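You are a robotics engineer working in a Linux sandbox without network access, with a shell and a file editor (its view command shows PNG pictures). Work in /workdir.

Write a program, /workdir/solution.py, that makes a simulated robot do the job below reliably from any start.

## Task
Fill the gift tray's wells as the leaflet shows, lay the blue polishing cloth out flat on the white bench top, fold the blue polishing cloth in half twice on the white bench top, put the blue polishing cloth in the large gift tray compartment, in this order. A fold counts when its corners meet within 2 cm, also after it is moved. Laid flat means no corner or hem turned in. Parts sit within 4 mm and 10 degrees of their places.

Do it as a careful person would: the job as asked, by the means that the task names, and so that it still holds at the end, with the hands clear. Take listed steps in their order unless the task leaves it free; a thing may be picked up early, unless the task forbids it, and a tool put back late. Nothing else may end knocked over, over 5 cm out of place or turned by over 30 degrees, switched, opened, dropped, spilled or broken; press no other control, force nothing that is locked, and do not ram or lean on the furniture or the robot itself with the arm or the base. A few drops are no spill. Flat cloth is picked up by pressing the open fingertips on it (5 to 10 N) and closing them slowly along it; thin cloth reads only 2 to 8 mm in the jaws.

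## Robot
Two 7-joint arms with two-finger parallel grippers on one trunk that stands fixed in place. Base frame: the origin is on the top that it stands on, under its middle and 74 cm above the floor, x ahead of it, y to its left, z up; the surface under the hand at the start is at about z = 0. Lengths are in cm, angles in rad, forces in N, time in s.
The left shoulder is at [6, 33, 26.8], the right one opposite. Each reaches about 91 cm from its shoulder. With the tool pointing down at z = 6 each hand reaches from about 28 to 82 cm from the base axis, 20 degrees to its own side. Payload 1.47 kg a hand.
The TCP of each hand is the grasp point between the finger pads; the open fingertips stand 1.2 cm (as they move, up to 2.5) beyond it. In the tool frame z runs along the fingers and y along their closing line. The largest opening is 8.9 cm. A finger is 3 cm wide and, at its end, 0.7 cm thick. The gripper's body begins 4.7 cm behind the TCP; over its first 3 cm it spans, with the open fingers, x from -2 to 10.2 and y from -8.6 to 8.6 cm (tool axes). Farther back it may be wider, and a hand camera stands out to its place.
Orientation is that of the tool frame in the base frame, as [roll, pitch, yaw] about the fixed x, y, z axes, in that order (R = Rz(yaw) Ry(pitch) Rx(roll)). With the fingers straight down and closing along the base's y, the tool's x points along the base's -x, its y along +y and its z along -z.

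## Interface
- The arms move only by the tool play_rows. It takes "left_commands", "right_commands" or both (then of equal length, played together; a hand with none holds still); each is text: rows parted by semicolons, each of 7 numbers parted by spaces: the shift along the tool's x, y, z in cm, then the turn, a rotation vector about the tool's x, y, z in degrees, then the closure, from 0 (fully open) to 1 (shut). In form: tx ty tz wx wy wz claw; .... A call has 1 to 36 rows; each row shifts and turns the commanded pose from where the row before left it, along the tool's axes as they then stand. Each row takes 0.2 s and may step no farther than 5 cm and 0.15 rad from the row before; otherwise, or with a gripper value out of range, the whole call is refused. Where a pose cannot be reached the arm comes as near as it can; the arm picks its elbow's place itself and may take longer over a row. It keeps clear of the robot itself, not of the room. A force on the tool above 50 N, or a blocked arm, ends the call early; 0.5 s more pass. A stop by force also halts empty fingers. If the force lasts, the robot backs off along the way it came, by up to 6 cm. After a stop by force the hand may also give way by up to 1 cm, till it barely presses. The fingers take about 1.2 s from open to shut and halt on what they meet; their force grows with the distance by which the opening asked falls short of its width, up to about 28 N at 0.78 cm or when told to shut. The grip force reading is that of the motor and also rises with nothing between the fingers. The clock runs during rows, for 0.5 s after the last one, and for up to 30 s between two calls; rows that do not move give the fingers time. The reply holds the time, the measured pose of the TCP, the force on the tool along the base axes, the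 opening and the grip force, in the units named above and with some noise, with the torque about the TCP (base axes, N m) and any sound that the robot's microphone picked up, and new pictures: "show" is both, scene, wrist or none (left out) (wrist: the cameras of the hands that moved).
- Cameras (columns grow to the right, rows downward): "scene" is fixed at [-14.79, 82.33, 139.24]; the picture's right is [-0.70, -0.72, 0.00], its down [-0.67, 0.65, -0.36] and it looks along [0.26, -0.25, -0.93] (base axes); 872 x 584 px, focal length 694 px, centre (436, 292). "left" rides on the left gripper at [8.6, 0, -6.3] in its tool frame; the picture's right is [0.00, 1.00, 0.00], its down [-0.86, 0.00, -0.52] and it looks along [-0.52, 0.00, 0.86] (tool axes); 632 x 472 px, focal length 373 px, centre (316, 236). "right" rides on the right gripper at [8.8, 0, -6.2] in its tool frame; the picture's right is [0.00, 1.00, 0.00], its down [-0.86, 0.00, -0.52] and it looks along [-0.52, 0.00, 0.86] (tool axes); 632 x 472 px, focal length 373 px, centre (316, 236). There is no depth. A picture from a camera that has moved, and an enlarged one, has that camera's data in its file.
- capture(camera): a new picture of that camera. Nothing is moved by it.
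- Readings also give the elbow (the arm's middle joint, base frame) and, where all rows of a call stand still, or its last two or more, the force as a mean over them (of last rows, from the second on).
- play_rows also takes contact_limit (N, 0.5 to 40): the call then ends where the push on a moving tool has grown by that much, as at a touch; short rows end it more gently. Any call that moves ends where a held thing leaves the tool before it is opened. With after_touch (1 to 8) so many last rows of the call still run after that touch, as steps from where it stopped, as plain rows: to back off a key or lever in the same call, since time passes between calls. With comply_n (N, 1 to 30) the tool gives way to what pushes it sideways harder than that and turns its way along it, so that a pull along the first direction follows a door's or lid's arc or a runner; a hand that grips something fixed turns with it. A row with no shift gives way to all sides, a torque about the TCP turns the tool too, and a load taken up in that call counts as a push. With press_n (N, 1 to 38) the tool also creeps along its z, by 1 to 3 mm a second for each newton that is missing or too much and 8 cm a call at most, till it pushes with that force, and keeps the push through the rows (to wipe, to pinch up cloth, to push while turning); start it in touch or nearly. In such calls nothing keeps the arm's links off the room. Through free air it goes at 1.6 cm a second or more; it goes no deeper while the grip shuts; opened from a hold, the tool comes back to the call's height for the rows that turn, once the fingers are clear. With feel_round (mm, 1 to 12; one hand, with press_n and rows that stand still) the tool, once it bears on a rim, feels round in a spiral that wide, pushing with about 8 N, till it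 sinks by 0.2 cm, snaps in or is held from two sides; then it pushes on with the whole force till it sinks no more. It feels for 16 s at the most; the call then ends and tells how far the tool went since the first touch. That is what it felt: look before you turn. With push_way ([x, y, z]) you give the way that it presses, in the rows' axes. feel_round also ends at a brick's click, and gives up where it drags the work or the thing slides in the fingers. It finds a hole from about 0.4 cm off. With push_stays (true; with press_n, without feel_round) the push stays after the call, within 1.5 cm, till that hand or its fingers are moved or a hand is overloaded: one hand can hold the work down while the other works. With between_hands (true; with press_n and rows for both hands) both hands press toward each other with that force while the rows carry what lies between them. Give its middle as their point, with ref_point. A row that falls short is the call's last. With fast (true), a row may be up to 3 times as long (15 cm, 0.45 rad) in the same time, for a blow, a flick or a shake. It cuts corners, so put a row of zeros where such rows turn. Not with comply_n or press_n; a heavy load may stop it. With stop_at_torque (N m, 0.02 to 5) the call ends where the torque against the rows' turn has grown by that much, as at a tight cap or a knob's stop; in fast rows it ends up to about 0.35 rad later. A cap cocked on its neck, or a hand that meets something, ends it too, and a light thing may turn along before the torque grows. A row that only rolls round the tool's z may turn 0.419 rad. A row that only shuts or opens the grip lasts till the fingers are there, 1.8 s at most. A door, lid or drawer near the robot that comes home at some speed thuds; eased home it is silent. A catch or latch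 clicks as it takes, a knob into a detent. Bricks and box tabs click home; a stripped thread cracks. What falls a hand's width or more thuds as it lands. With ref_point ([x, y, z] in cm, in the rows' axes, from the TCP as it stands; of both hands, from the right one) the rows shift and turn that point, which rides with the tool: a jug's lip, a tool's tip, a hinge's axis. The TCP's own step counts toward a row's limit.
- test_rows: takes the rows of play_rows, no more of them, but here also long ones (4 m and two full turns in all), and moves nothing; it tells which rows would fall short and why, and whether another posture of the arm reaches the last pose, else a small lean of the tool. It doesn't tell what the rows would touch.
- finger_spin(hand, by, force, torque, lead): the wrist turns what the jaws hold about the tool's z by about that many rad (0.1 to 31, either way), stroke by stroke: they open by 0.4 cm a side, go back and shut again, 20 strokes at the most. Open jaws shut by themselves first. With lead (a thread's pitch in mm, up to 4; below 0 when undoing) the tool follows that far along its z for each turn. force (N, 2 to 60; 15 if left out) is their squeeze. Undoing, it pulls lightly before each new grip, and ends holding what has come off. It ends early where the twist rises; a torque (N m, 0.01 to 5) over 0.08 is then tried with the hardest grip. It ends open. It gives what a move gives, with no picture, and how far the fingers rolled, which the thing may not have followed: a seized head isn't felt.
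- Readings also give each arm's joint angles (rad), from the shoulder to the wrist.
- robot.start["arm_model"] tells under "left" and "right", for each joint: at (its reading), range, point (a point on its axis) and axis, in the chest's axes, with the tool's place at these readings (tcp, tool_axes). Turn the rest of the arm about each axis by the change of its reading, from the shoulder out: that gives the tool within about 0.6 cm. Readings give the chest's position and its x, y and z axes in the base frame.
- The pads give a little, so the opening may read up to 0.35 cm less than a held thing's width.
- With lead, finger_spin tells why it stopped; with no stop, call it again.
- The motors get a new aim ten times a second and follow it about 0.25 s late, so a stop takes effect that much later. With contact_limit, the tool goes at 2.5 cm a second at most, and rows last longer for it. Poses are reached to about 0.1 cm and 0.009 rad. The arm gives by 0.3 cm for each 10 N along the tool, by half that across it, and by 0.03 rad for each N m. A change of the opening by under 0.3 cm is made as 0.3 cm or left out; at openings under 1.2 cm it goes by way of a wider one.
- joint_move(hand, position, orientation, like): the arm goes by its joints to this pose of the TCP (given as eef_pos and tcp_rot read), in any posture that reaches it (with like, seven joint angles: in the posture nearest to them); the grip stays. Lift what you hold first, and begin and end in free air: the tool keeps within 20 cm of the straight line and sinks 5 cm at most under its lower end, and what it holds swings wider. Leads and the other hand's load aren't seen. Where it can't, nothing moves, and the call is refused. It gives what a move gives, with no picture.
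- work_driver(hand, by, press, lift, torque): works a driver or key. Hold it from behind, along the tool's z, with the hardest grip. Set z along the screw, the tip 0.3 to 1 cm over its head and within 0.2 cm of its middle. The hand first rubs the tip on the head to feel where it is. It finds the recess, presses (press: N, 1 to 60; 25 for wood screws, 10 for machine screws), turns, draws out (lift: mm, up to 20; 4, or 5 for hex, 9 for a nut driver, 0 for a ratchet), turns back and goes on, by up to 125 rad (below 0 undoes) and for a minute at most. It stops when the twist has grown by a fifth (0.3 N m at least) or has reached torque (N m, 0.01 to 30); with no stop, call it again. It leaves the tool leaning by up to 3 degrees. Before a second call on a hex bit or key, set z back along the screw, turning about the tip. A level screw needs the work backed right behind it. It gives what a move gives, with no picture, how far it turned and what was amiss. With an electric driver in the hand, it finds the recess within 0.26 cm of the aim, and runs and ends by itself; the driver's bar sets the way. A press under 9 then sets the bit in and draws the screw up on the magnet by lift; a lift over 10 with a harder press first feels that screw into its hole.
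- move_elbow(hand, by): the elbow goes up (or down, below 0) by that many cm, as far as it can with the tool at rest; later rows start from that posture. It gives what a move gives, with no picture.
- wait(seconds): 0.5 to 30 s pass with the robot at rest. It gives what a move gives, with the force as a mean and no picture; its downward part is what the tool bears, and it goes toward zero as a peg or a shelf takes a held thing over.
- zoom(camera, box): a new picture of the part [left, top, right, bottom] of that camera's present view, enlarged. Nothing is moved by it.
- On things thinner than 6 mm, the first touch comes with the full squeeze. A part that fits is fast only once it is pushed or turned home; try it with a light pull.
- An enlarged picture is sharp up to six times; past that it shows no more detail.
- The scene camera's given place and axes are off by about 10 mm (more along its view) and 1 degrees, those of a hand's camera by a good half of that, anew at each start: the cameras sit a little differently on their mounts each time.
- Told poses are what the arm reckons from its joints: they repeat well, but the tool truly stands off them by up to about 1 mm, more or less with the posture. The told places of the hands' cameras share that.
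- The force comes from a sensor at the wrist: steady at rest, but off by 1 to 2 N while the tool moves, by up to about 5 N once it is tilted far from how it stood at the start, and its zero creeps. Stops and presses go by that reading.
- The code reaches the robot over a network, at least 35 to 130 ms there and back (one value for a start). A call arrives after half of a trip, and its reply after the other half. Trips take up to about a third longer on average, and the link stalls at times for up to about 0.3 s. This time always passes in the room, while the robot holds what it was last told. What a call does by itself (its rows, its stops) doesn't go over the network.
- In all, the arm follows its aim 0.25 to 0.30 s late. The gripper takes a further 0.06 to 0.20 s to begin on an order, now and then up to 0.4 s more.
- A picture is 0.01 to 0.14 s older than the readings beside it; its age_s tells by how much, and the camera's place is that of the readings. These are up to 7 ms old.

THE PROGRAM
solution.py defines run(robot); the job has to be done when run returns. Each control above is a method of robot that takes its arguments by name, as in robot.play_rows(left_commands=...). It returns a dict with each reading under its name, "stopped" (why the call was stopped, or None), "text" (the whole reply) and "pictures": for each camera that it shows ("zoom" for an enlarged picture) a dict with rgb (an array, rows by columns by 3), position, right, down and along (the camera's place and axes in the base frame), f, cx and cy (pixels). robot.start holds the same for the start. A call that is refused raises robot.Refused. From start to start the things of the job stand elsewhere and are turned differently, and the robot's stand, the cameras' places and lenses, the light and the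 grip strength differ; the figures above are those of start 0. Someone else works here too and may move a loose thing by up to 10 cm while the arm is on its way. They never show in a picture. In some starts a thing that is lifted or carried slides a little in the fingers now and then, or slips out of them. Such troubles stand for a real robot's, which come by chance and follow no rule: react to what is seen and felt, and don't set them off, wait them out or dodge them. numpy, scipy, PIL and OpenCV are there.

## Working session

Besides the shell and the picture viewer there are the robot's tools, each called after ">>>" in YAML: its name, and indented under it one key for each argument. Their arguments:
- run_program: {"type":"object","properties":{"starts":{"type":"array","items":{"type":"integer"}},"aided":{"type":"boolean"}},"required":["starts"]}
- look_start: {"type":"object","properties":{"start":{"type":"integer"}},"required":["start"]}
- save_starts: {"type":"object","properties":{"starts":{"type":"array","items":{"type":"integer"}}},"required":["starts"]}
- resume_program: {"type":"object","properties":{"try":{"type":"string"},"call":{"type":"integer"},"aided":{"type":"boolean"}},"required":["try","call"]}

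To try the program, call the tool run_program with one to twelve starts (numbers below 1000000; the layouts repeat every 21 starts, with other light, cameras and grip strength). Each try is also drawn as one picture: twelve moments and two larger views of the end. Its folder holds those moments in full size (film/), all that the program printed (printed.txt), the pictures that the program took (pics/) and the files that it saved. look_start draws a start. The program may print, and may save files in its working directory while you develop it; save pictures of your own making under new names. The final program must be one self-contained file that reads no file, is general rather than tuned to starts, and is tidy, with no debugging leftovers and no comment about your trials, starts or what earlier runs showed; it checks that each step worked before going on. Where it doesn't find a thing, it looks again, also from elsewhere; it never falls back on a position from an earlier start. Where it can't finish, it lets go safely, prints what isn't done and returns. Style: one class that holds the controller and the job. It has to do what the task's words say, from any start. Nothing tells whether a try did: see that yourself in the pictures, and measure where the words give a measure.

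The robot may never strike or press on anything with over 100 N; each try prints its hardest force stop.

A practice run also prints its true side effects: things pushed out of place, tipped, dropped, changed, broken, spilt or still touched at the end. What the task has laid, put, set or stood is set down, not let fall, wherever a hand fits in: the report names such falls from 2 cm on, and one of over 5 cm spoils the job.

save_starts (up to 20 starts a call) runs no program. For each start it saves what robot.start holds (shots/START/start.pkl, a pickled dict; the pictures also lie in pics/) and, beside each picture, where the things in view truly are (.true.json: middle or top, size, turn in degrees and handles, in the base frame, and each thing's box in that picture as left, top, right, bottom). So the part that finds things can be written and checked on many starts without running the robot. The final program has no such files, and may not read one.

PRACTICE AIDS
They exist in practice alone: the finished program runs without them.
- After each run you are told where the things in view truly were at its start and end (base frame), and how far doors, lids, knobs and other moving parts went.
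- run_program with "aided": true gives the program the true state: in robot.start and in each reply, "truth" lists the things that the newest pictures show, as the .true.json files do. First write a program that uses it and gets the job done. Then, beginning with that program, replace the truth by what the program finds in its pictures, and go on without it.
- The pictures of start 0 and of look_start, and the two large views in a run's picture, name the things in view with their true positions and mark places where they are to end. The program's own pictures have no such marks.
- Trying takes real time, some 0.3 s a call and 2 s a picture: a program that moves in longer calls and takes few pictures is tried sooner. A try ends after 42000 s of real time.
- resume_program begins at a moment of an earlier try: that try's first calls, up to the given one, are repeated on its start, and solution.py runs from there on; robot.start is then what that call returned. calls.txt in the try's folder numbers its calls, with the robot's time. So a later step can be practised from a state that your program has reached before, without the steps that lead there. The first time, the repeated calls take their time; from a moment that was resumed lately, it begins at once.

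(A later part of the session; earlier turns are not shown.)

```bash
cd /workdir && cat src/60_cloth.py src/70_fold.py
```

```text
    # ------------------------------------------------------------------ handling cloth

    def see_cloth(self, hand=LEFT, whole=True, first=()):
        """The cloth's shape, from as many views as it takes to see some or the whole of it."""
        known, cloth = 0, None
        for view in self.look_from(hand, np.array([*first, *LOOKOUTS[hand]], float)):
            cells, places = cloth_cells(view)
            known = np.where(known == 0, np.sign(cells), known)
            mask = largest_patch(cv2.morphologyEx(np.uint8(known > 0), cv2.MORPH_OPEN, np.ones((3, 3))))
            unseen = (cv2.dilate(mask, np.ones((9, 9))) > 0) & cv2.erode(np.uint8(known == 0), np.ones((3, 3)))
            cloth = shape_of(mask, places) if mask.sum() > 3000 else None
            if cloth and not (whole and unseen.any()):
                break
        if cloth is None:
            raise RuntimeError("the cloth wasn't found")
        return cloth

    def tips(self, hand):
        """The hand's pose, with the place of its shut fingertips for that of the TCP."""
        pose = self.pose(hand)
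        return np.r_[pose[:3] + fingertip(0.2) * axes_of(pose)[:, 2], pose[3:]]

    def steer(self, hands, waypoints, step=2.5, opening=None):
        """Lead the fingertips through waypoints (one per hand in each), leaning the wrists as the room demands."""
        def rated(tips):
            poses = [[tip_pose(tip, tip[2], tip[3], tip[4:]) for tip in pair] for pair in tips]
            paths = dict(zip(hands, self.steps([np.array([*map(self.pose, hands)]), *np.array(poses)], step).swapaxes(0, 1)))
            margins = self.margins(paths)
            return SimpleNamespace(tips=tips, paths=paths, lack=(np.maximum(0.4 - margins, 0) ** 2).sum(), least=margins.min())

        best, random = rated(np.array(waypoints)), np.random.default_rng(0)
        airborne = np.argwhere(best.tips[..., 2] > 1.5)
        for _ in range(400 if len(airborne) else 0):
            if best.lack < 0.3:
                break
            tips = best.tips.copy()
            tips[(*random.choice(airborne), slice(4, 6))] += random.normal(0, 6, 2)
            option = rated(tips)
            if option.lack < 0.98 * best.lack:
                best = option
        if best.least < -0.8:
            raise RuntimeError("no room to move the cloth")
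        self.follow(best.paths, opening)

    def touch_down(self, tips, yaws, depth, opening, hover=4.5):
        """Set each hand's fingertips on a tip of the cloth, at about these yaws, the inner finger this deep in."""
        ways = {}
        for hand, tip in tips.items():
            xy = tip.xy + (depth - opening / 2) * toward(tip.inward)
            lows = [self.unwound(hand, tip_pose(xy, 1.2, tip.inward + turn, width=opening)) for turn in (-90, 90)]
            plans = [[tip_pose(xy, hover, low[3], lean, opening), low] for low in lows for lean in [(0, 0), (-12, 0), (-22, 4)]]
            costs = np.array([abs(wrap(low[3] - yaws[hand])) / 60 for _, low in plans])
            ways[hand] = self.best_way(hand, plans, opening, costs=costs, least=-0.7)
            self.travel(hand, ways[hand][0], opening)
        self.play({hand: np.linspace(*way, int(1.6 * hover))[1:] for hand, way in ways.items()}, contact_limit=4)
        self.play({hand: np.linspace(way[1], shifted(way[1], z=-1.8), 7) for hand, way in ways.items()}, contact_limit=3)

    def work_jaws(self, inwards, openings, force):
        """Open or shut the jaws while they press on the cloth; each hand's inner finger stays where it is."""
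        paths = {}
        for hand, inward in inwards.items():
            narrowing = self.opening[hand] - np.r_[self.opening[hand], openings[:-1]]
            paths[hand] = self.pose(hand) + np.outer(narrowing / 2, pose_at(toward(inward), 0, 0))
        self.play(paths, openings, press_n=force)

    def pinch(self, inwards, least):
        """Gather up the cloth under the open fingertips. If a hand gets none, all let go again."""
        opening = self.opening[next(iter(inwards))]
        self.work_jaws(inwards, np.r_[opening, opening, np.arange(opening, 1.1, -0.4), 0, 0, 0], 8)
        if min(map(self.width, inwards)) > least:
            return True
        self.unpinch(inwards, opening)
        self.lift_off(inwards)
        return False

    def unpinch(self, inwards, opening):
        """Spread the pinched cloth out again."""
        self.play({hand: np.linspace(self.pose(hand), raised(self.pose(hand), 2.0), 5)[1:] for hand in inwards}, contact_limit=3)
        self.work_jaws(inwards, np.r_[0, 0, np.linspace(0, opening, 5), opening], 4)

    def drag(self, goals):
        """Slide the fingertips to these places while they press on the cloth, and lift them off."""
        shares = np.r_[0, 0, 0, np.linspace(0, 1, 10)]
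        self.play({hand: [shifted(self.pose(hand), share * (xy - self.pose(hand)[:2])) for share in shares]
                   for hand, xy in goals.items()}, press_n=3.5)
        self.lift_off(goals)

    def lift_off(self, hands):
        self.steer(hands, [[raised(self.tips(hand), max(5.0, self.tips(hand)[2])) for hand in hands]])

    def release(self, hands):
        self.play({hand: [self.pose(hand)] for hand in hands}, 4.5)
        self.lift_off(hands)

    def pinch_tips(self, tips, yaws, hover=4.5):
        """Pinch up a loop of cloth behind a tip with each hand. Tells whether all hold one."""
        self.touch_down(tips, yaws, 7.0, 6.0, hover)
        return self.pinch({hand: tip.inward for hand, tip in tips.items()}, 0.17)

    def bite_tips(self, tips, yaws, depth):
        """Take the very edge of the cloth between the fingers, so that it can be turned over."""
        self.touch_down(tips, yaws, depth, depth + 1.3)
        return self.pinch({hand: tip.inward for hand, tip in tips.items()}, 0.1)

    # ------------------------------------------------------------------ spreading the cloth

    @staticmethod
    def abreast(along, z, apart, yaws, across=0.0, leans=((0, 0), (0, 0))):
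        """Fingertip poses for both hands, side by side in the lane."""
        return [pose_at(in_lane(along, across + side * apart / 2), z, yaw, lean) for side, yaw, lean in zip((1, -1), yaws, leans)]

    def hands_apart(self):
        return length(self.tips(LEFT)[:3] - self.tips(RIGHT)[:3])

    def stretch(self, most):
        """Draw the hands apart until the cloth is taut, this far at most. Gives how far apart to keep them."""
        way = unit(self.tips(LEFT)[:2] - self.tips(RIGHT)[:2])
        gains = np.arange(0.0, (most - self.hands_apart()) / 2, 0.2)
        paths = {hand: [shifted(self.pose(hand), SIDE[hand] * gain * way) for gain in gains] for hand in SIDE}
        taut = len(gains) > 1 and self.play(paths, contact_limit=2.0)
        return self.hands_apart() - 1.5 * taut

    def draw_out(self, cloth):
        """Let the cloth hang from one tip and lay it out lengthwise, so that a corner trails behind."""
        tips = [tip_of(cloth, cloth.outline @ toward(angle)) for angle in range(0, 360, 30)]
        tip = max(tips, key=lambda tip: length(tip.xy - cloth.middle) - 3 * max(0, abs(length(tip.xy - SHOULDER[LEFT][:2]) - 33) - 7))
        if not self.pinch_tips({LEFT: tip}, {LEFT: -150}, hover=7.5):
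            raise RuntimeError("the cloth couldn't be pinched")
        start = self.tips(LEFT)
        self.steer([LEFT], [[raised(start, 9)], [pose_at((31, 37), 38, -180)], [pose_at((31, 15), 38, -180)]], 3.5)
        self.steer([LEFT], [[pose_at((31, y), z, -180)] for y, z in [(15, 33), (44, 4), (49, 1)]])

    def lay_away(self, most, drop):
        """Let the cloth hang from both hands, by about this drop, and lay it down the lane so that its lowest corners trail."""
        yaws, end = [LANE[2] - 90] * 2, drop - 8
        apart = np.clip(self.hands_apart() - 2, 17.0, most)
        self.steer(SIDE, [[raised(self.tips(hand), 4.0) for hand in SIDE], self.abreast(-3, 15, apart, yaws), self.abreast(-15, 29, apart, yaws)])
        apart = self.stretch(most)
        aside, back = min(0.0, 11 - apart / 2), [(-22, 4)] * 2
        self.steer(SIDE, [self.abreast(-15, drop, apart, yaws), self.abreast(0.6 * drop - 15, drop / 2, apart, yaws, aside),
                          self.abreast(end - 4, 3, apart, yaws, aside, back), self.abreast(end, 1, apart, yaws, aside, back)])

    def take_trailing_corner(self, hand, reach):
        for _ in range(3):
            cloth = self.see_cloth(hand, whole=False)
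            if self.pinch_tips({hand: tip_of(cloth, reach(cloth.outline))}, {hand: LANE[2] - 90}):
                return
        raise RuntimeError("a corner of the cloth couldn't be pinched")

    def open_out(self, cloth):
        """Find two neighbouring corners by letting the cloth hang, and lay it out from them."""
        self.draw_out(cloth)
        self.take_trailing_corner(RIGHT, lambda outline: length(outline - self.tips(LEFT)[:2]))
        self.lay_away(28.0, 19.0)
        self.release([LEFT])
        self.take_trailing_corner(LEFT, lambda outline: -outline @ toward(LANE[2]))
        self.lay_away(19.0, 25.0)
        self.release(SIDE)

    def lay_anew(self, left, right, end):
        """Lift the cloth by two corners at the near (-1) or far (1) end and lay it from the other end."""
        yaws = LANE[2] - 90 + 45 * end * np.array([1, -1])
        if not self.pinch_tips({LEFT: left, RIGHT: right}, dict(zip(SIDE, yaws))):
            return
        apart = np.clip(self.hands_apart(), 17.0, 18.0)
        under_sill = [(-20, 22), (-52, 0)]
        if end < 0:
            rise = [self.abreast(-3, 6, apart, yaws), self.abreast(3, 20, apart, yaws, 2, [(-8, 10), (-22, 0)]),
                    self.abreast(16, 25, apart, yaws, 4, under_sill)]
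        else:
            rise = [self.abreast(4, 4, apart, yaws), self.abreast(-4, 20, apart, yaws), self.abreast(-16, 27, apart, yaws)]
        self.steer(SIDE, rise)
        apart = self.stretch(18.0)
        if end < 0:
            fall = [self.abreast(16, 23, apart, yaws, 4, under_sill), self.abreast(9, 19, apart, yaws, 3, [(-10, 14), (-32, 0)])]
        else:
            fall = [self.abreast(-16, 23, apart, yaws), self.abreast(-9, 19, apart, yaws)]
        self.steer(SIDE, fall + [self.abreast(end * along, z, apart, yaws) for along, z in [(1, 9), (7, 2.6), (9.2, 1.8), (8.2, 0.6)]])
        self.unpinch({hand: yaw - 90 * end for hand, yaw in zip(SIDE, yaws)}, 6.2)
        self.drag({hand: self.pose(hand)[:2] + turned([2.5 * end, 0.2 * SIDE[hand]], LANE[2]) for hand in SIDE})

    def smooth(self, left, right):
        """Press on two opposite corners and draw them apart, to their places in the lane."""
        tips = {LEFT: left, RIGHT: right}
        self.touch_down(tips, dict.fromkeys(SIDE, LANE[2] - 90), 1.8, 0.1)
        askew = wrap(LANE[2] + 45 - heading(left.xy - right.xy), 90)
        way = turned(unit(left.xy - right.xy), askew)
        self.drag({hand: LANE[:2] + SIDE[hand] * 18.8 * way for hand in SIDE})

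    def stand_back(self):
        """Set down any cloth that is held, and go home."""
        holding = [hand for hand in SIDE if self.opening[hand] == 0]
        if holding:
            with suppress(RuntimeError):
                self.steer(holding, [[raised(self.tips(hand), 2.0) for hand in holding]])
            self.release(holding)
        for hand in (RIGHT, LEFT):
            self.go_home(hand)

    def spread_cloth(self):
        """Work the cloth until it lies flat in the lane, and give its shape."""
        end, strokes = -1, 0
        for _ in range(SPREAD_ROUNDS):
            self.stand_back()
            cloth = self.see_cloth()
            frame, corners = frame_of(cloth), corners_of(cloth)
            spans = {length(a.xy - b.xy): (a, b) for a, b in (corners[::2], corners[::-2]) if max(a.angle, b.angle) < 120}
            square = frame.stray < 1.4 and frame.skew < 1.5 and frame.sides.min() > CLOTH_SIDE - 0.6
            if square and len(spans) == 2 and length(frame.middle - LANE[:2]) < 2.5:
                return cloth
            left, right = corners[:2] if end > 0 else corners[:1:-1]
            with suppress(RuntimeError):
                if spans and cloth.area > 0.85 * CLOTH_SIDE ** 2 and strokes < 2 * len(spans) - 1:
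                    strokes += 1
                    self.smooth(*spans[min(spans)])
                elif cloth.area > 0.55 * CLOTH_SIDE ** 2 and length(left.xy - right.xy) > 20:
                    end, strokes = -end, 0
                    self.lay_anew(left, right, -end)
                else:
                    end, strokes = -1, 0
                    self.open_out(cloth)
        raise RuntimeError("the cloth couldn't be laid flat")

    # ------------------------------------------------------------------ folding the cloth

    def fold(self, tips, yaws, depth, middle, way, arc):
        """Take the cloth at these tips and lay it over, along the way, to their mirror places.

        The arc gives the share of the way, the height and the lean at each waypoint.
        """
        if not self.bite_tips(tips, yaws, depth):
            return False
        arcs, outwards = [], {}
        for hand, tip in tips.items():
            start, turn = self.tips(hand), 2 * wrap(way - tip.inward)
            change = pose_at(2 * ((middle - start[:2]) @ toward(way)) * toward(way), 0, turn)
            arcs.append([pose_at(start, z, start[3], lean) + share * change for share, z, lean in arc])
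            outwards[hand] = toward(tip.inward + turn)
        self.steer(tips, np.swapaxes(arcs, 0, 1), 1.8)
        self.lay_edge(outwards)
        return True

    def lay_edge(self, outwards):
        """Let go while moving outward, so that the hind finger strokes the edge down."""
        shares = np.linspace(0, 1, 9)
        self.play({hand: [shifted(self.pose(hand), 3.5 * share * way) for share in shares] for hand, way in outwards.items()},
                  np.minimum(6 * shares, 1.8))
        self.lift_off(outwards)

    def fold_away(self, cloth):
        """Lay the two near corners on the far ones."""
        arc = [(0.06, 2.2, (0, 0)), (0.26, 6, (0, 0)), (0.5, 7.5, (-7, 3)), (0.78, 5, (-10, 4)), (1, 2.2, (-7, 3)), (1, 0.9, (-2, 0))]
        for depth in (3.0, 3.3, 3.6, 3.3):
            frame = frame_of(cloth)
            tips = {hand: SimpleNamespace(xy=tip.xy, inward=frame.heading - 45 * SIDE[hand]) for hand, tip in zip(SIDE, corners_of(cloth)[:1:-1])}
            if self.fold(tips, {hand: tip.inward - 90 for hand, tip in tips.items()}, depth, frame.middle, frame.heading, arc):
                return
            cloth = self.spread_cloth()
        raise RuntimeError("the cloth's corners couldn't be taken")

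    def fold_across(self):
        """Lay the doubled cloth's left edge on its right edge."""
        arc = [(0.05, 2, (-13, 0)), (0.26, 6.5, (-24, -9)), (0.5, 8, (-19, -20)), (0.78, 6, (-12, -27)), (1, 3, (-14, -32)), (1, 1.6, (-14, -32))]
        for depth in (3.4, 3.8, 3.8):
            self.stand_back()
            frame = frame_of(self.see_cloth())
            self.travel(RIGHT, PARKED)
            edge = SimpleNamespace(xy=frame.corners[0] + 5.5 * unit(frame.corners[3] - frame.corners[0]), inward=frame.heading - 90)
            if self.fold({LEFT: edge}, {LEFT: edge.inward - 90}, depth, frame.middle, edge.inward, arc):
                return
        raise RuntimeError("the cloth's edge couldn't be taken")

    # ------------------------------------------------------------------ stowing the cloth

    def slide(self, *places):
        """Press on the folded cloth and slide it through places of [x, y, heading of its back]."""
        def pressing(x, y, back):
            lean = np.interp(length([x, y] - SHOULDER[LEFT][:2]), [15, 28], [25, 0])
            return tip_pose((x, y), 0.3 + 1.5 * np.sin(np.radians(lean)), back - 270, lean * toward(back - 90), 5.0)

        flat = self.steps([pose_at(place, 0, place[2]) for place in [*places[:1] * 3, *places]], 2.0, 5.0)
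        path = np.array([pressing(*pose[[0, 1, 3]]) for pose in flat])
        if self.margin({LEFT: path}, 5.0) < -0.7:
            raise RuntimeError("no room to slide the cloth")
        self.travel(LEFT, shifted(path[0], z=2.5), 5.0)
        self.lower(LEFT, path[0][2] - 0.6, 3, 0.25)
        self.play({LEFT: shifted(path, z=self.pose(LEFT)[2] - path[0][2])}, press_n=4)
        self.lift_off([LEFT])

    def see_pack(self, xy, about):
        """The frame of the folded cloth that lies about there."""
        return frame_of(self.see_cloth(first=[pose_at(xy, 22, -90, (0, 18))]), about)

    def slide_to_edge(self):
        """Slide the folded cloth between the arm's foot and the tray, till its back overhangs the bench."""
        self.go_home(LEFT)
        frame = frame_of(self.see_cloth())
        foot = SHOULDER[LEFT][1] + 6.3
        y = min(foot + 11.0, (foot + min(self.on_tray([-16.25, -10.0])[1], self.on_tray([-5.0, -10.0])[1])) / 2)
        self.slide([*frame.middle, frame.heading + 90], [34.0, 35.0, 130.0], [24.0, y, 180.0])
        frame = self.see_pack((24.0, y), 0)
        for _ in range(3):
            back = frame.corners[2:].mean(0)
            short = back[0] - FRONT_EDGE_X + OVERHANG
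            if abs(short) < 0.6:
                return back
            self.slide([*frame.middle, frame.heading + 180], [frame.middle[0] - short, y, 180.0])
            frame = self.see_pack((-3.0, y + 2), 0)
        raise RuntimeError("the cloth couldn't be slid to the edge")

    def take_by_back(self, back):
        """Grip the overhanging cloth by its faces, and lift it till it hangs."""
        def beside(out, z, lean):
            return tip_pose((FRONT_EDGE_X - out, back[1]), z, -90, (-lean, 0))

        self.travel(LEFT, beside(7.5, 8, 60), 5.0)
        self.move(LEFT, beside(7.5, 1.0, 78))
        self.play({LEFT: self.steps([self.pose(LEFT), beside(0.7, 0.1, 78)], 1.0)}, contact_limit=4)
        self.grip(LEFT, 0.0, 6)
        self.grip(LEFT, 0.0, 2)
        self.move(LEFT, beside(-1, 6, 55), tip_pose((-1, back[1] + 3), 14, -90, (-20, 10)), pose_at((0, 62), 21, -90), step=2.5)

    def lay_in_tray(self):
        """Lower the hanging cloth into the compartment, drawing its back toward the tray's end."""
        middle, out = self.on_tray(COMPARTMENT), toward(self.tray[2] + 180)
        way = [tip_pose(middle + along * out, z, self.tray[2] - 90, lean * out)
               for along, z, lean in [(-6, 17.5, 0), (-7, 12, 0), (-2.5, 9, 15), (1.5, 5, 32), (4.5, 1.6, 45)]]
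        self.move(LEFT, way[0])
        self.move(LEFT, *way[1:], step=1.5)
        freed = way[-1] + np.r_[0.9 * axes_of(way[-1])[:, 1], 0, 0, 0]
        self.follow({LEFT: self.steps([way[-1], way[-1], freed, freed, shifted(freed, 3.5 * out, 1.5), shifted(freed, 4.5 * out, 5.5)], 0.7)}, 1.8)
```

```bash
cd /workdir && cat src/30_core.py src/40_look.py
```

```text
class GiftPacker:
    """The two-arm controller and the job. A step that can't go on raises RuntimeError."""

    def __init__(self, robot):
        self.robot = robot
        self.now = dict(robot.start)
        self.opening = {hand: self.now[hand + "_width"] for hand in SHOULDER}
        self.mount = {hand: np.zeros(7) for hand in SHOULDER}
        self.load = {hand: [] for hand in SHOULDER}
        self.white = {}
        self.tray = None
        self.leaflet = None
        self.clutter = {}
        self.loose = []
        self.filled = set()
        self.done = []

    # ------------------------------------------------------------------ motion

    def pose(self, hand):
        """The measured pose, its yaw counted the way the last joint is wound."""
        axes = Rotation.from_euler("xyz", self.now[hand + "_tcp_rot"]).as_matrix()
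        pose = pose_of(self.now[hand + "_eef_pos"], axes)
        spin = np.degrees(self.now[hand + "_joint angles"][6]) * (1 if hand == LEFT else -1)
        near = heading(pose[:2] - SHOULDER[hand][:2]) - 180 + spin
        pose[3] = near + wrap(pose[3] - near)
        return pose

    def width(self, hand):
        return self.now[hand + "_width"]

    @staticmethod
    def unwound(hand, pose):
        """The same pose with the yaw that lies within the last joint's range."""
        middle = heading(pose[:2] - SHOULDER[hand][:2]) - 180
        return pose_at(pose, pose[2], middle + wrap(pose[3] - middle), pose[4:])

    @staticmethod
    def steps(waypoints, step=4.0, turn=7.5):
        """Poses along straight legs, the first left out. A waypoint may hold a pose per hand."""
        poses = []
        for a, b in zip(waypoints, waypoints[1:]):
            change = np.asarray(b) - a
            count = max(1, np.ceil(length(change[..., :3]).max() / step), np.ceil(length(change[..., 3:]).max() / turn))
            poses.extend(np.linspace(a, b, int(count) + 1)[1:])
        return np.array(poses)

    def room_distance(self, points):
        """Distance from points to the furniture, the robot's columns and the things on the bench."""
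        flat = points[..., :2]
        gaps = [BACK_WALL_X - points[..., 0], SIDE_WALL_Y - points[..., 1], box_distance(points, *SILL) - 0.5,
                length(flat) - 4.5]
        gaps += [np.maximum(length(flat - shoulder[:2]) - 7.0, points[..., 2] - 30) for shoulder in SHOULDER.values()]
        if self.leaflet is not None:
            local = turned(flat - self.leaflet[:2], -self.leaflet[2])
            face = 0.454 * points[..., 2] - 0.891 * local[..., 0]
            beyond = np.stack([face, abs(local[..., 1]) - 21.0, points[..., 2] - 26.5], -1)
            gaps.append(box_distance(beyond, -1e3, 0) - 0.3)
        return np.min(gaps, 0)

    def clutter_distance(self, points, ignore=()):
        """Distance from points to the tray and to the loose things, each a set of upright cylinders."""
        gaps = [np.full(points.shape[:-1], 99.0)]
        if self.tray is not None and "tray" not in ignore:
            local = np.dstack([turned(points[..., :2] - self.tray[:2], -self.tray[2]), points[..., 2]])
            gaps.append(box_distance(local, [*-TRAY_HALF, -9], [*TRAY_HALF, TRAY_RIM]))
        upright = [(part.kind, part.xy, part.floor) for part in self.loose if "parts" not in ignore]
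        upright += [(WELLS[index].kind, self.on_tray(WELLS[index].xy), TRAY_FLOOR) for index in self.filled]
        cylinders = [[*xy, PARTS[kind].width * (0.62 if kind == "brooch" else 0.5), floor + PARTS[kind].height]
                     for kind, xy, floor in upright]
        cylinders += [row for name, rows in self.clutter.items() if name not in ignore for row in rows]
        if cylinders:
            x, y, radius, height = np.transpose(cylinders)
            low = points[..., 2] < height.max() + 8
            near = points[low][:, None]
            distance = np.maximum(length(near[..., :2] - np.c_[x, y]) - radius, near[..., 2] - height)
            gaps[0][low] = distance.min(1)
        return np.min(gaps, 0)

    def on_tray(self, local):
        return self.tray[:2] + turned(local, self.tray[2])

    def margins(self, paths, width=None, ignore=()):
        """The room that the arms have at each pose of their paths; below zero it can't be taken."""
        arms = {hand: sweep(hand, self.now[hand + "_joint angles"], paths.get(hand, [self.pose(hand)]),
                            width if width and hand in paths else self.width(hand), self.load[hand]) for hand in SHOULDER}
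        left, right = arms.values()
        apart = length(left.centres[:, :, None] - right.centres[:, None]) - left.radii[:, None] - right.radii
        gaps = [apart.min((1, 2))]
        for arm in map(arms.get, paths):
            distance = np.minimum(self.room_distance(arm.centres), self.clutter_distance(arm.centres, ignore))
            gaps += [arm.room, (distance - arm.radii).min(1)]
        return np.min(gaps, 0)

    def margin(self, ways, width=None, ignore=()):
        """The least room along each hand's waypoints, not counting the way to the first."""
        waypoints = np.stack(list(ways.values()), 1)
        lead = self.steps([np.array([self.pose(hand) for hand in ways]), waypoints[0]], 8.0, 25.0)
        poses = np.array([*lead, *self.steps(waypoints, 1.5)])
        return self.margins(dict(zip(ways, poses.swapaxes(0, 1))), width, ignore)[len(lead) - 1:].min()

    def play(self, paths, openings=None, **options):
        """Run the hands through equally many poses. Tells whether the rows were stopped."""
        rows = {}
        for hand, poses in paths.items():
            poses = np.vstack([self.pose(hand), poses])
            axes = axes_of(poses)
            shifts = np.einsum("nij,ni->nj", axes[:-1], np.diff(poses[:, :3], axis=0))
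            turns = Rotation.from_matrix(axes[:-1].transpose(0, 2, 1) @ axes[1:]).as_rotvec(degrees=True)
            asked = np.broadcast_to(self.opening[hand] if openings is None else openings, len(shifts))
            self.opening[hand] = asked[-1]
            table = np.c_[shifts, turns, np.clip(1 - asked / OPEN, 0, 1)]
            rows[hand + "_commands"] = [" ".join(f"{value:.4f}" for value in row) for row in table]
        for first in range(0, len(shifts), 36):
            commands = {key: ";".join(lines[first:first + 36]) for key, lines in rows.items()}
            self.now.update(self.robot.play_rows(**commands, **options))
            if self.now["stopped"]:
                return True
        return False

    def follow(self, paths, openings=None):
        """Play paths that should meet nothing, and check that the hands arrived."""
        if self.play(paths, openings):
            raise RuntimeError(self.now["stopped"])
        for hand, poses in paths.items():
            if length(self.pose(hand)[:3] - poses[-1][:3]) > 1.5:
                raise RuntimeError(f"the {hand} hand fell short of its goal")

    def move(self, hand, *waypoints, step=3.0, opening=None):
        self.follow({hand: self.steps([self.pose(hand), *waypoints], step)}, opening)

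    def move_both(self, *waypoints, step=2.5):
        """Move both hands in step; each waypoint is a pair of poses, left then right."""
        poses = self.steps([np.array([self.pose(LEFT), self.pose(RIGHT)]), *map(np.array, waypoints)], step)
        self.follow({LEFT: poses[:, 0], RIGHT: poses[:, 1]})

    def grip(self, hand, opening, rows=1, **options):
        openings = np.linspace(self.opening[hand], opening, rows + 1)[1:]
        self.play({hand: np.tile(self.pose(hand), (rows, 1))}, openings, **options)

    def rest(self, seconds=0.5):
        self.now.update(self.robot.wait(seconds=seconds))

    def route(self, hand, goal, width, ignore=()):
        """Waypoints through free air: the plainest way if it is clear, else one bent until it is."""
        start, base = self.pose(hand), SHOULDER[hand][:2]

        def rated(vias):
            margins = self.margins({hand: self.steps([start, start, *vias, goal], 1.5)}, width, ignore)
            ramp = 0.12 * np.arange(len(margins)) - 0.4
            wanted = np.minimum(1.2, np.minimum(margins[0] + ramp, max(margins[-1], 0.3) + ramp[::-1]))
            return SimpleNamespace(vias=vias, lack=(np.maximum(wanted - margins, 0) ** 2).sum(),
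                                   passable=margins.min() > min(-0.3, margins[0] - 0.2))

        bearing = (heading(start[:2] - base) + heading(goal[:2] - base)) / 2
        hub = base + 29.0 * toward(bearing) if hand == LEFT else [28.0, (start[1] + goal[1]) / 2]
        aside = turned(unit(goal[:2] - start[:2]), 90)
        plain = [[]] + [[shifted((start + goal) / 2, by * aside)] for by in (5, -5, 10, -10)]
        for z in sorted({max(start[2], goal[2], floor) for floor in (0.0, 14.0, 22.0, 30.0)}):
            plain += [[raised(start, z), raised(goal, z)],
                      [raised(start, z), pose_at(hub, z, (start[3] + goal[3]) / 2), raised(goal, z)]]
        plain += [[raised(start, max(start[2], 12)), pose_at(hub, 18, (start[3] + goal[3]) / 2), raised(goal, max(goal[2], 12))]]
        best = None
        for option in map(rated, plain):
            if best is None or option.lack < best.lack:
                best = option
            if best.lack < 0.05:
                break
        random = np.random.default_rng(0)
        for _ in range(400):
            if best.lack < 0.05:
                break
            vias = np.array(best.vias) if len(best.vias) else np.linspace(start, goal, 5)[1:-1]
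            vias[random.integers(len(vias))] += random.normal(0, [2, 2, 2.5, 10, 6, 6]) * random.uniform(0.3, 1.5)
            vias[:, 2] = np.maximum(vias[:, 2], min(start[2], goal[2]))
            best = min(best, rated(vias), key=lambda option: option.lack)
        if not best.passable:
            raise RuntimeError(f"no clear way for the {hand} hand")
        return [*best.vias, goal]

    def travel(self, hand, goal, opening=None, ignore=(), step=4.5):
        way = self.route(hand, goal, self.width(hand) if opening is None else opening, ignore)
        self.move(hand, *way, step=step, opening=opening)

    def go_home(self, hand):
        """Go to the waiting place and there undo the twist that the upper arm has gathered."""
        home = HOME[hand]
        self.travel(hand, home)
        if abs(self.now[hand + "_joint angles"][2]) > 0.2:
            joints = [np.radians(heading(home[:2] - SHOULDER[hand][:2])) * JOINT_SENSE[hand][0], -0.3, 0.0, 2.3, 0.0, 1.1, 0.0]
            self.now.update(self.robot.joint_move(
                hand=hand, position=home[:3].tolist(), orientation=Rotation.from_matrix(axes_of(home)).as_euler("xyz").tolist(),
                like=sweep(hand, joints, np.tile(home, (3, 1)), OPEN, []).joints.tolist()))

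    # ------------------------------------------------------------------ seeing

    def view_of(self, hand, picture):
        """A picture's camera, its colour contrasts and the pixels that the fingers leave clear."""
        image = cv2.GaussianBlur(picture["rgb"].astype(np.float32), (0, 0), 0.8)
        grey = image.min(2)
        white = self.white.setdefault(hand, np.median(image[grey > np.percentile(grey, 60)], 0))
        r, g, b = (image * white.mean() / white).transpose(2, 0, 1)
        view = SimpleNamespace(
            origin=np.array(picture["position"]), axes=np.array([picture[key] for key in ("right", "down", "along")]).T,
            focal=picture["f"], centre=np.array([picture["cx"], picture["cy"]]), mount=self.mount[hand],
            red=contrast(r, g), yellow=contrast(g, b), blue=contrast(b, r), light=g / np.percentile(grey, 85))
        pose, half, tip = self.pose(hand), self.width(hand) / 2, fingertip(self.width(hand))
        fingers = np.zeros(grey.shape, np.uint8)
        for side in (-1, 1):
            box = [[x, side * (half + y), tip - z] for x in (-1.7, 1.7) for y, z in [(-0.3, -0.3), (1.2, -0.3), (-0.3, 7), (3.5, 6)]]
            corners = to_pixels(view, pose[:3] + box @ axes_of(pose).T)
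            cv2.fillConvexPoly(fingers, cv2.convexHull(corners.astype(np.int32)), 1)
        view.clear = fingers == 0
        return view

    def look(self, hand):
        self.rest()
        return self.view_of(hand, self.robot.capture(camera=hand)["pictures"][hand])

    def calibrate(self, views):
        """Find how the left camera sits on its mount, and the tray, from the wells seen from all sides."""
        sightings = well_sightings(views, self.tray, WELLS)
        if len({id(view) for view, _, _ in sightings}) < 4:
            return False
        fit = robust_fit(lambda x: np.r_[well_errors(sightings, x[:3], x[3:]), 0.05 * x[3:]], np.r_[self.tray, np.zeros(7)])
        if np.percentile(abs(fit.fun), 80) > 0.1:
            return False
        self.tray, self.mount[LEFT][:] = fit.x[:3], fit.x[3:]
        return True

    def track_tray(self, view, well):
        """Set the tray's place right by an empty well. Tells whether that was seen about where it should be."""
        sightings = well_sightings([view], self.tray, [well])
        if not sightings:
            return False
        fit = robust_fit(lambda xy: well_errors(sightings, np.r_[xy, self.tray[2]]), self.tray[:2])
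        if np.percentile(abs(fit.fun), 80) > 0.1 or length(fit.x - self.tray[:2]) > 1.5:
            return False
        self.tray[:2] = fit.x
        return True

    def floor_at(self, xy):
        """The height that a part at this place stands on."""
        local = turned(xy - self.tray[:2], -self.tray[2])
        return TRAY_FLOOR if (abs(local) < TRAY_HALF).all() else 0.0

    def parts_in(self, view, kinds=PARTS, floor=None):
        """The upright parts that a view shows, on the bench or the tray unless their floor is given."""
        found = []
        for kind in kinds:
            shape = PARTS[kind]
            for pixels in outlines(view, *part_colour(view, kind), convex=kind != "phial"):
                flat = to_level(view, pixels, 2.2 + (floor or 0.0))
                xy = flat.mean(0)
                sight = np.linspace([*xy, 2.2 + (floor or 0.0)], view.origin, 30)
                on_bench = xy[0] > FRONT_EDGE_X and self.room_distance(sight).min() > 0.3
                if not (on_bench and 0.12 < area(flat) / shape.width ** 2 < 2.0 and stands_out(view, kind, pixels)):
                    continue
                z = self.floor_at(xy) if floor is None else floor
                fit = robust_fit(lambda place: part_errors(view, shape, pixels, place, z), xy)
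                error = np.percentile(abs(fit.fun), 75)
                if error < 0.13 + 0.001 * length(sight[0] - view.origin):
                    turn = brooch_heading(view, fit.x, z) if kind == "brooch" else None
                    found.append(SimpleNamespace(kind=kind, xy=fit.x, floor=z, turn=turn))
        return found

    def take_stock(self, view):
        """Note the parts in view as seated or loose. Gives the loose ones."""
        fresh = []
        for part in self.parts_in(view, {well.kind for index, well in enumerate(WELLS) if index not in self.filled}):
            seats = {index for index, well in enumerate(WELLS)
                     if well.kind == part.kind and length(self.on_tray(well.xy) - part.xy) < 0.45}
            self.filled |= seats
            if not seats:
                fresh.append(part)
        # A glint of gold on a larger part can pass for a thimble.
        larger = [part for part in fresh + self.loose if part.kind != "thimble"]
        fresh = [part for part in fresh if part.kind != "thimble" or all(length(part.xy - other.xy) > 2.4 for other in larger)]
        self.loose = fresh + [old for old in self.loose if all(length(old.xy - new.xy) > 2.0 for new in fresh)]
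        return fresh
```

```bash
cd /workdir && cat src/50_parts.py && sed -n 170,250p src/20_vis.py
```

```text
    # ------------------------------------------------------------------ filling the wells

    def look_from(self, hand, poses, opening=OPEN):
        """Views from those of the poses that are free."""
        for pose in poses:
            if self.margin({hand: [pose, pose]}) > 0.5:
                self.travel(hand, pose, opening)
                yield self.look(hand)

    def best_way(self, hand, ways, width, ignore=(), costs=0.0, least=-0.3):
        """Of several ways, one that has room and needs little turning of the wrist."""
        margins = np.array([self.margin({hand: way}, width, ignore) for way in ways])
        turns = np.array([abs(way[0][3] - self.pose(hand)[3]) + 10 * length(way[0][4:]) for way in ways])
        best = np.argmax(np.minimum(margins, 1.2) - turns / 800 - costs)
        if margins[best] < least:
            raise RuntimeError(f"no room for the {hand} hand")
        return ways[best]

    def survey(self, nudge=(0.0, 0.0), opening=OPEN):
        """Look over the bench, and find the leaflet, the tray and the cloth."""
        poses = [shifted(np.array(pose, float), nudge) for pose in SURVEY_POSES]
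        views = list(self.look_from(LEFT, poses, opening))
        leaflet, tray = find_leaflet(views), find_tray(views)
        self.leaflet = self.leaflet if leaflet is None else leaflet
        if tray is not None and (self.tray is None or length((tray - self.tray) * [1, 1, 0.2]) > 1.5):
            self.tray = tray
        self.clutter["cloth"] = max((heap_cylinders(view, view.blue > 0.15, 6.5) for view in views), key=len)
        return views

    def find_bearings(self):
        """Learn where everything stands, and how the left camera sits."""
        self.go_home(RIGHT)
        view = self.look(RIGHT)
        self.clutter["laundry"] = heap_cylinders(view, view.yellow > 0.2, 12.0)
        for nudge in NUDGES:
            views = self.survey(nudge)
            if self.tray is None or self.leaflet is None:
                continue
            wells = self.on_tray([9.6, 0.0])
            sides = [pose_at(wells + 1.5 * toward(yaw), z, yaw) for yaw, z in [(0, 10), (-90, 13), (-250, 13), (-180, 10)]]
            views += self.look_from(LEFT, sides)
            if self.calibrate(views):
                for view in views:
                    self.take_stock(view)
                return
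        raise RuntimeError("the tray and its leaflet weren't found")

    def seek(self, kind):
        """A loose part of this kind; where none is known, look for it anew, from other places each time."""
        for nudge in [None, *NUDGES]:
            if nudge is not None:
                views = self.survey(nudge)
                self.loose = []
                for view in views:
                    self.take_stock(view)
            for part in self.loose:
                if part.kind == kind:
                    return part
        raise RuntimeError(f"no upright {kind} was found")

    def yaws_for(self, xy, turn):
        """The yaws at which the left hand can take a round part, or a square one with this heading."""
        yaws = np.arange(0, 360, 15) if turn is None else turn + np.arange(0, 360, 90)
        return [self.unwound(LEFT, pose_at(xy, 0, yaw))[3] for yaw in yaws]

    def way_onto(self, part, opening):
        """From where the camera sees the part well, down to the grasp; askew only where there is no other room."""
        shape = PARTS[part.kind]

        def way(yaw, beyond, lean, last):
            return [tip_pose(part.xy + ahead * toward(yaw), part.floor + GRASP_HEIGHT + up, yaw, np.multiply(share, lean), shape.width)
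                    for ahead, up, share in [(beyond, CARRY_LIFT, 1), (0, CARRY_LIFT, 1), (0, 1.5, max(last, 0.7)), (0, 0, last)]]

        yaws, outward = self.yaws_for(part.xy, part.turn), unit(part.xy - SHOULDER[LEFT][:2])
        square = [way(yaw, beyond, lean, 0) for yaw in yaws
                  for beyond, lean in [(2, (0, 0)), (0, (0, -8)), (0, (-12, 5)), (0, (-25, 5))]]
        if part.turn is not None:
            yaws = yaws + self.yaws_for(part.xy, part.turn - 18) + self.yaws_for(part.xy, part.turn + 18)
        askew = [way(yaw, 0, lean, 0.7) for yaw in yaws for lean in (16 * outward, -16 * outward)]
        costs = np.repeat([0.0, 1.1], [len(square), len(askew)])
        return self.best_way(LEFT, square + askew, opening, ["tray"] * (part.floor > 0), costs)

    def held_place(self, view, hold):
        """How far ahead of the fingers' middle the held part is, by its near edge; None if that isn't seen."""
        pose, shape, capped = self.pose(LEFT), PARTS[hold.kind], hold.kind == "phial"
        z, radius = (shape.rest if capped else shape.profile)[0]
        ahead = np.arange(-1.0, 1.0, 0.01)
        strip = pose[:2] + turned(np.dstack(np.meshgrid(ahead - radius, np.linspace(-0.2, 0.2, 9))), pose[3])
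        colour, level = part_colour(view, hold.kind)
        shade = sample(view, np.clip(colour / level, 0.5, 1.2), at_height(strip, pose[2] - hold.drop + z)).mean(0)
        rise = np.convolve(np.gradient(shade), np.bartlett(21), "same") * (-1 if capped else 1)
        first = np.argmax(rise > 0.6 * rise.max())
        return ahead[rise[:first + 25].argmax()] if rise.max() > 0.15 else None

    def approach(self, kind, opening):
        """Go above a part of this kind and see it from there. Gives the part and the way down, if it is still there."""
        known = self.seek(kind)
        self.loose = [part for part in self.loose if part is not known]
        way = np.array(self.way_onto(known, opening))
        self.travel(LEFT, way[0], opening)
        for part in self.take_stock(self.look(LEFT)):
            turn = wrap(part.turn - known.turn, 90) if part.kind == kind == "brooch" else 0.0
            if part.kind == kind and length(part.xy - known.xy) < 0.6 and abs(turn) < 6:
                return part, way[1:] + pose_at(part.xy - known.xy, 0, turn)
        return None, None

    def pick_up(self, kind):
        """Grip a part of this kind and lift it. Gives how it is held, or None if that didn't work."""
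        width = PARTS[kind].width
        part, way = self.approach(kind, width + 1.5)
        if part is None:
            return None
        self.move(LEFT, way[0])
        if not self.play({LEFT: self.steps(way, 0.5, 4)}, contact_limit=4):
            self.move(LEFT, way[-1])
            self.grip(LEFT, width - 0.9, 3)
            view, pose = self.look(LEFT), self.pose(LEFT)
            hold = SimpleNamespace(kind=kind, drop=pose[2] - part.floor, ahead=(part.xy - pose[:2]) @ toward(pose[3]),
                                   turn=None if part.turn is None else pose[3] - wrap(part.turn - self.tray[2], 90))
            hold.seen = self.held_place(view, hold)
            hold.square = (length(pose[4:]) < 2 and self.width(LEFT) < width + 0.1
                           and hold.seen is not None and abs(hold.seen - hold.ahead) < 0.6)
            if self.width(LEFT) > width - 0.5:
                self.loose = [other for other in self.loose if other is not part]
                self.load[LEFT] = [[7, *(width / 2 - 0.5) * toward(angle), hold.drop - 0.5, 0.5] for angle in range(0, 360, 60)]
                if not self.play({LEFT: self.steps(way[::-1], 1.5, 5)}):
                    return hold
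        self.load[LEFT] = []
        self.grip(LEFT, width + 1.5)
        self.move(LEFT, way[0], step=1.5)
        return None

    def carry(self, goal):
        """Travel with a part in the left hand. Tells whether it is still there."""
        width = self.width(LEFT)
        stopped = self.play({LEFT: self.steps([self.pose(LEFT), *self.route(LEFT, goal, width)], 3.0)})
        return not stopped and self.width(LEFT) > width - 0.4

    def lower(self, hand, z, force, step=0.2):
        """Go down to the height z. Tells whether the hand touched something on the way."""
        pose = self.pose(hand)
        return self.play({hand: self.steps([pose, raised(pose, z)], step)}, contact_limit=force)

    def let_go(self, hold):
        self.load[LEFT] = []
        self.grip(LEFT, PARTS[hold.kind].width + 0.5)
        self.move(LEFT, raised(self.pose(LEFT), max(self.pose(LEFT)[2], hold.drop + CARRY_LIFT + 0.5)), step=1.5)

    def set_aside(self, hold):
        """Stand a badly held part in the empty compartment, to take it anew from there."""
        place = self.on_tray(COMPARTMENT + [2.0, 0.0])
        if self.carry(self.unwound(LEFT, pose_at(place, hold.drop + CARRY_LIFT, self.pose(LEFT)[3]))):
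            self.lower(LEFT, hold.drop + TRAY_FLOOR - 0.2, 3, 0.3)

    def insert(self, well, hold):
        """Lower the held part into its well, feeling for the opening if it meets the rim."""
        yaw, seat = self.pose(LEFT)[3], hold.drop + TRAY_FLOOR
        if hold.turn is not None:
            yaw += wrap(self.tray[2] - yaw, 90)
        for miss in [(0, 0), *(0.13 * toward(np.array([0, 180, 60, 240, 120, 300])))]:
            over = pose_at(self.on_tray(well.xy) + turned(np.subtract(miss, [hold.ahead, 0]), yaw), hold.drop + FOAM_TOP + 0.4, yaw)
            self.move(LEFT, raised(over, max(over[2], self.pose(LEFT)[2])), over, step=1.2)
            self.move(LEFT, over)
            self.lower(LEFT, seat - 0.3, 2.5, 0.12)
            if self.pose(LEFT)[2] < seat + 0.6:
                if self.pose(LEFT)[2] > seat + 0.15:
                    self.lower(LEFT, seat - 0.1, 5, 0.1)
                return True
            self.move(LEFT, over)
        self.move(LEFT, raised(over, hold.drop + CARRY_LIFT))
        return False

    def has_slid(self, view, hold):
        place = self.held_place(view, hold)
        return place is None or abs(place - hold.seen) > 0.2

    def deliver(self, well, hold):
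        """Carry the held part to its well and seat it, or else set it down safely."""
        for _ in range(3 if hold.square else 0):
            xy = self.on_tray(well.xy)
            yaws = self.yaws_for(xy, None if hold.turn is None else self.tray[2])
            ways = [[pose_at(xy + ahead * toward(yaw), hold.drop + up, yaw)
                     for ahead, up in [(2.5, CARRY_LIFT), (0, CARRY_LIFT), (0, TRAY_FLOOR)]] for yaw in yaws]
            twists = 0 if hold.turn is None else abs(wrap(np.array(yaws) - hold.turn))
            lookout = self.best_way(LEFT, ways, self.width(LEFT) + 0.6, ["tray"], twists / 300)[0]
            if not self.carry(lookout):
                break
            view = self.look(LEFT)
            if self.track_tray(view, well):
                if not self.has_slid(view, hold) and self.insert(well, hold):
                    self.let_go(hold)
                    self.move(LEFT, raised(lookout, 11.0))
                    return
                break
            self.survey(opening=None)
        if self.width(LEFT) > PARTS[hold.kind].width - 0.6:
            self.set_aside(hold)
        self.let_go(hold)

    def fill_wells(self):
        for index, well in enumerate(WELLS):
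            for _ in range(8):
                self.go_home(LEFT)
                hold = self.pick_up(well.kind)
                if hold:
                    self.deliver(well, hold)
                    self.take_stock(self.look(LEFT))
                if index in self.filled:
                    break
            else:
                raise RuntimeError(f"the {well.kind} couldn't be seated")

def stands_out(view, kind, pixels):
    """Whether a patch is more than a shade within cloth or lining of a like colour."""
    halo = np.clip(1.35 * pixels - 0.35 * pixels.mean(0), 0, 2 * view.centre - 1)
    return np.median(under({"brooch": view.red, "phial": view.blue}.get(kind, view.yellow), halo)) < 0.13


def brooch_heading(view, xy, floor):
    """The heading at which all four sides of a square meet edges of the brooch's top."""
    angles = np.arange(0.0, 360.0, 0.5)
    out, along = toward(angles)[:, None], toward(angles + 90)[:, None] * np.linspace(-1.5, 1.5, 16)[:, None]
    shades = np.array([sample(view, view.light, at_height(xy + radius * out + along, floor + 2.1)).mean(1)
                       for radius in np.arange(1.55, 2.1, 0.04)])
    edges = np.sqrt(abs(shades[2:] - shades[:-2]).max(0))
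    return angles[edges.reshape(4, -1).sum(0).argmax()]


def top_view(view, image, middle, half, z, cell=0.2):
    """The image as seen from straight above at the height z, and the place of each of its cells."""
    marks = np.arange(-half, half, cell)
    places = middle + np.dstack(np.meshgrid(marks, marks))
    return sample(view, image, at_height(places, z)), places


def largest_patch(mask):
    count, labels, stats, _ = cv2.connectedComponentsWithStats(np.uint8(mask))
    return np.uint8(labels == 1 + stats[1:, cv2.CC_STAT_AREA].argmax()) if count > 1 else np.uint8(mask)


def heap_cylinders(view, mask, height):
    """Upright cylinders that cover a heap of cloth, which rises from its edges."""
    above, places = top_view(view, mask, view.origin[:2], 45, 1.0, 0.5)
    heap = largest_patch(cv2.morphologyEx(np.uint8(above > 0.5), cv2.MORPH_OPEN, np.ones((3, 3))))
    depth = 0.5 * cv2.distanceTransform(heap, cv2.DIST_L2, 3)[::4, ::4]
    if (depth > 0).sum() < 12:
        return []
    return [[*xy, 1.2, height * min(1.0, 0.1 + inward / 5)] for xy, inward in zip(places[::4, ::4][depth > 0], depth[depth > 0])]


def cloth_cells(view):
    """Cell by cell of the bench: 1 where the view shows blue, -1 where it shows none, else 0."""
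    return top_view(view, np.sign(view.blue - 0.15) * view.clear, [30.0, 42.0], 54, 0.3, 0.12)


def shape_of(mask, places):
    """A patch of cloth as it lies: its outline, its area and points all over it."""
    contour = max(cv2.findContours(mask, cv2.RETR_EXTERNAL, cv2.CHAIN_APPROX_NONE)[0], key=len)
    outline, points = under(places, contour[:, 0]), places[mask > 0]
    return SimpleNamespace(outline=outline, points=points, middle=points.mean(0), area=area(outline))


def tip_of(cloth, reach):
    """The outline's point of greatest reach, the heading from there into the cloth, and its angle there."""
    outline = np.roll(cloth.outline, -reach.argmax(), 0)
    xy, sides = outline[0], []
    for side in (outline, outline[::-1]):
        near, far = (side[np.argmax(length(side - xy) > distance)] for distance in (0.5, 2.2))
        sides.append(heading(far - near))
    inward = heading(cloth.points[length(cloth.points - xy) < 5.0].mean(0) - xy)
    return SimpleNamespace(xy=xy, inward=inward, angle=abs(wrap(sides[0] - sides[1])))


def corners_of(cloth, about=LANE[2]):
    """The cloth's four outermost tips: far left, far right, near right, near left."""
    turn = about + wrap(cv2.minAreaRect(np.float32(cloth.outline))[2] - about, 90)
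    return [tip_of(cloth, cloth.outline @ toward(turn + angle)) for angle in (45, -45, -135, 135)]


def frame_of(cloth, about=LANE[2]):
    """The quadrilateral along the cloth's four sides, and how far the outline strays from it."""
    tips, lines = np.array([tip.xy for tip in corners_of(cloth, about)]), []
    for a, b in zip(tips, np.roll(tips, -1, 0)):
        side = cloth.outline[length(cloth.outline - np.linspace(a, b, 25)[3:-3, None]).argmin(1)]
        dx, dy, x, y = cv2.fitLine(np.float32(side), cv2.DIST_L1, 0, 0.01, 0.01).ravel()
        lines.append([dy, -dx, dx * y - dy * x])
    meetings = np.cross(lines, np.roll(lines, 1, 0))
    corners = meetings[:, :2] / (meetings[:, 2:] + 1e-9)
    gaps = length(cloth.outline - np.vstack([corners, resampled(corners, 200)])[:, None])
    return SimpleNamespace(corners=corners, middle=corners.mean(0), sides=length(corners - np.roll(corners, -1, 0)),
                           heading=heading([1, 1, -1, -1] @ corners), skew=np.ptp(length(corners[:2] - corners[2:])),
                           stray=max(gaps.min(0).max(), gaps.min(1).max()))
```

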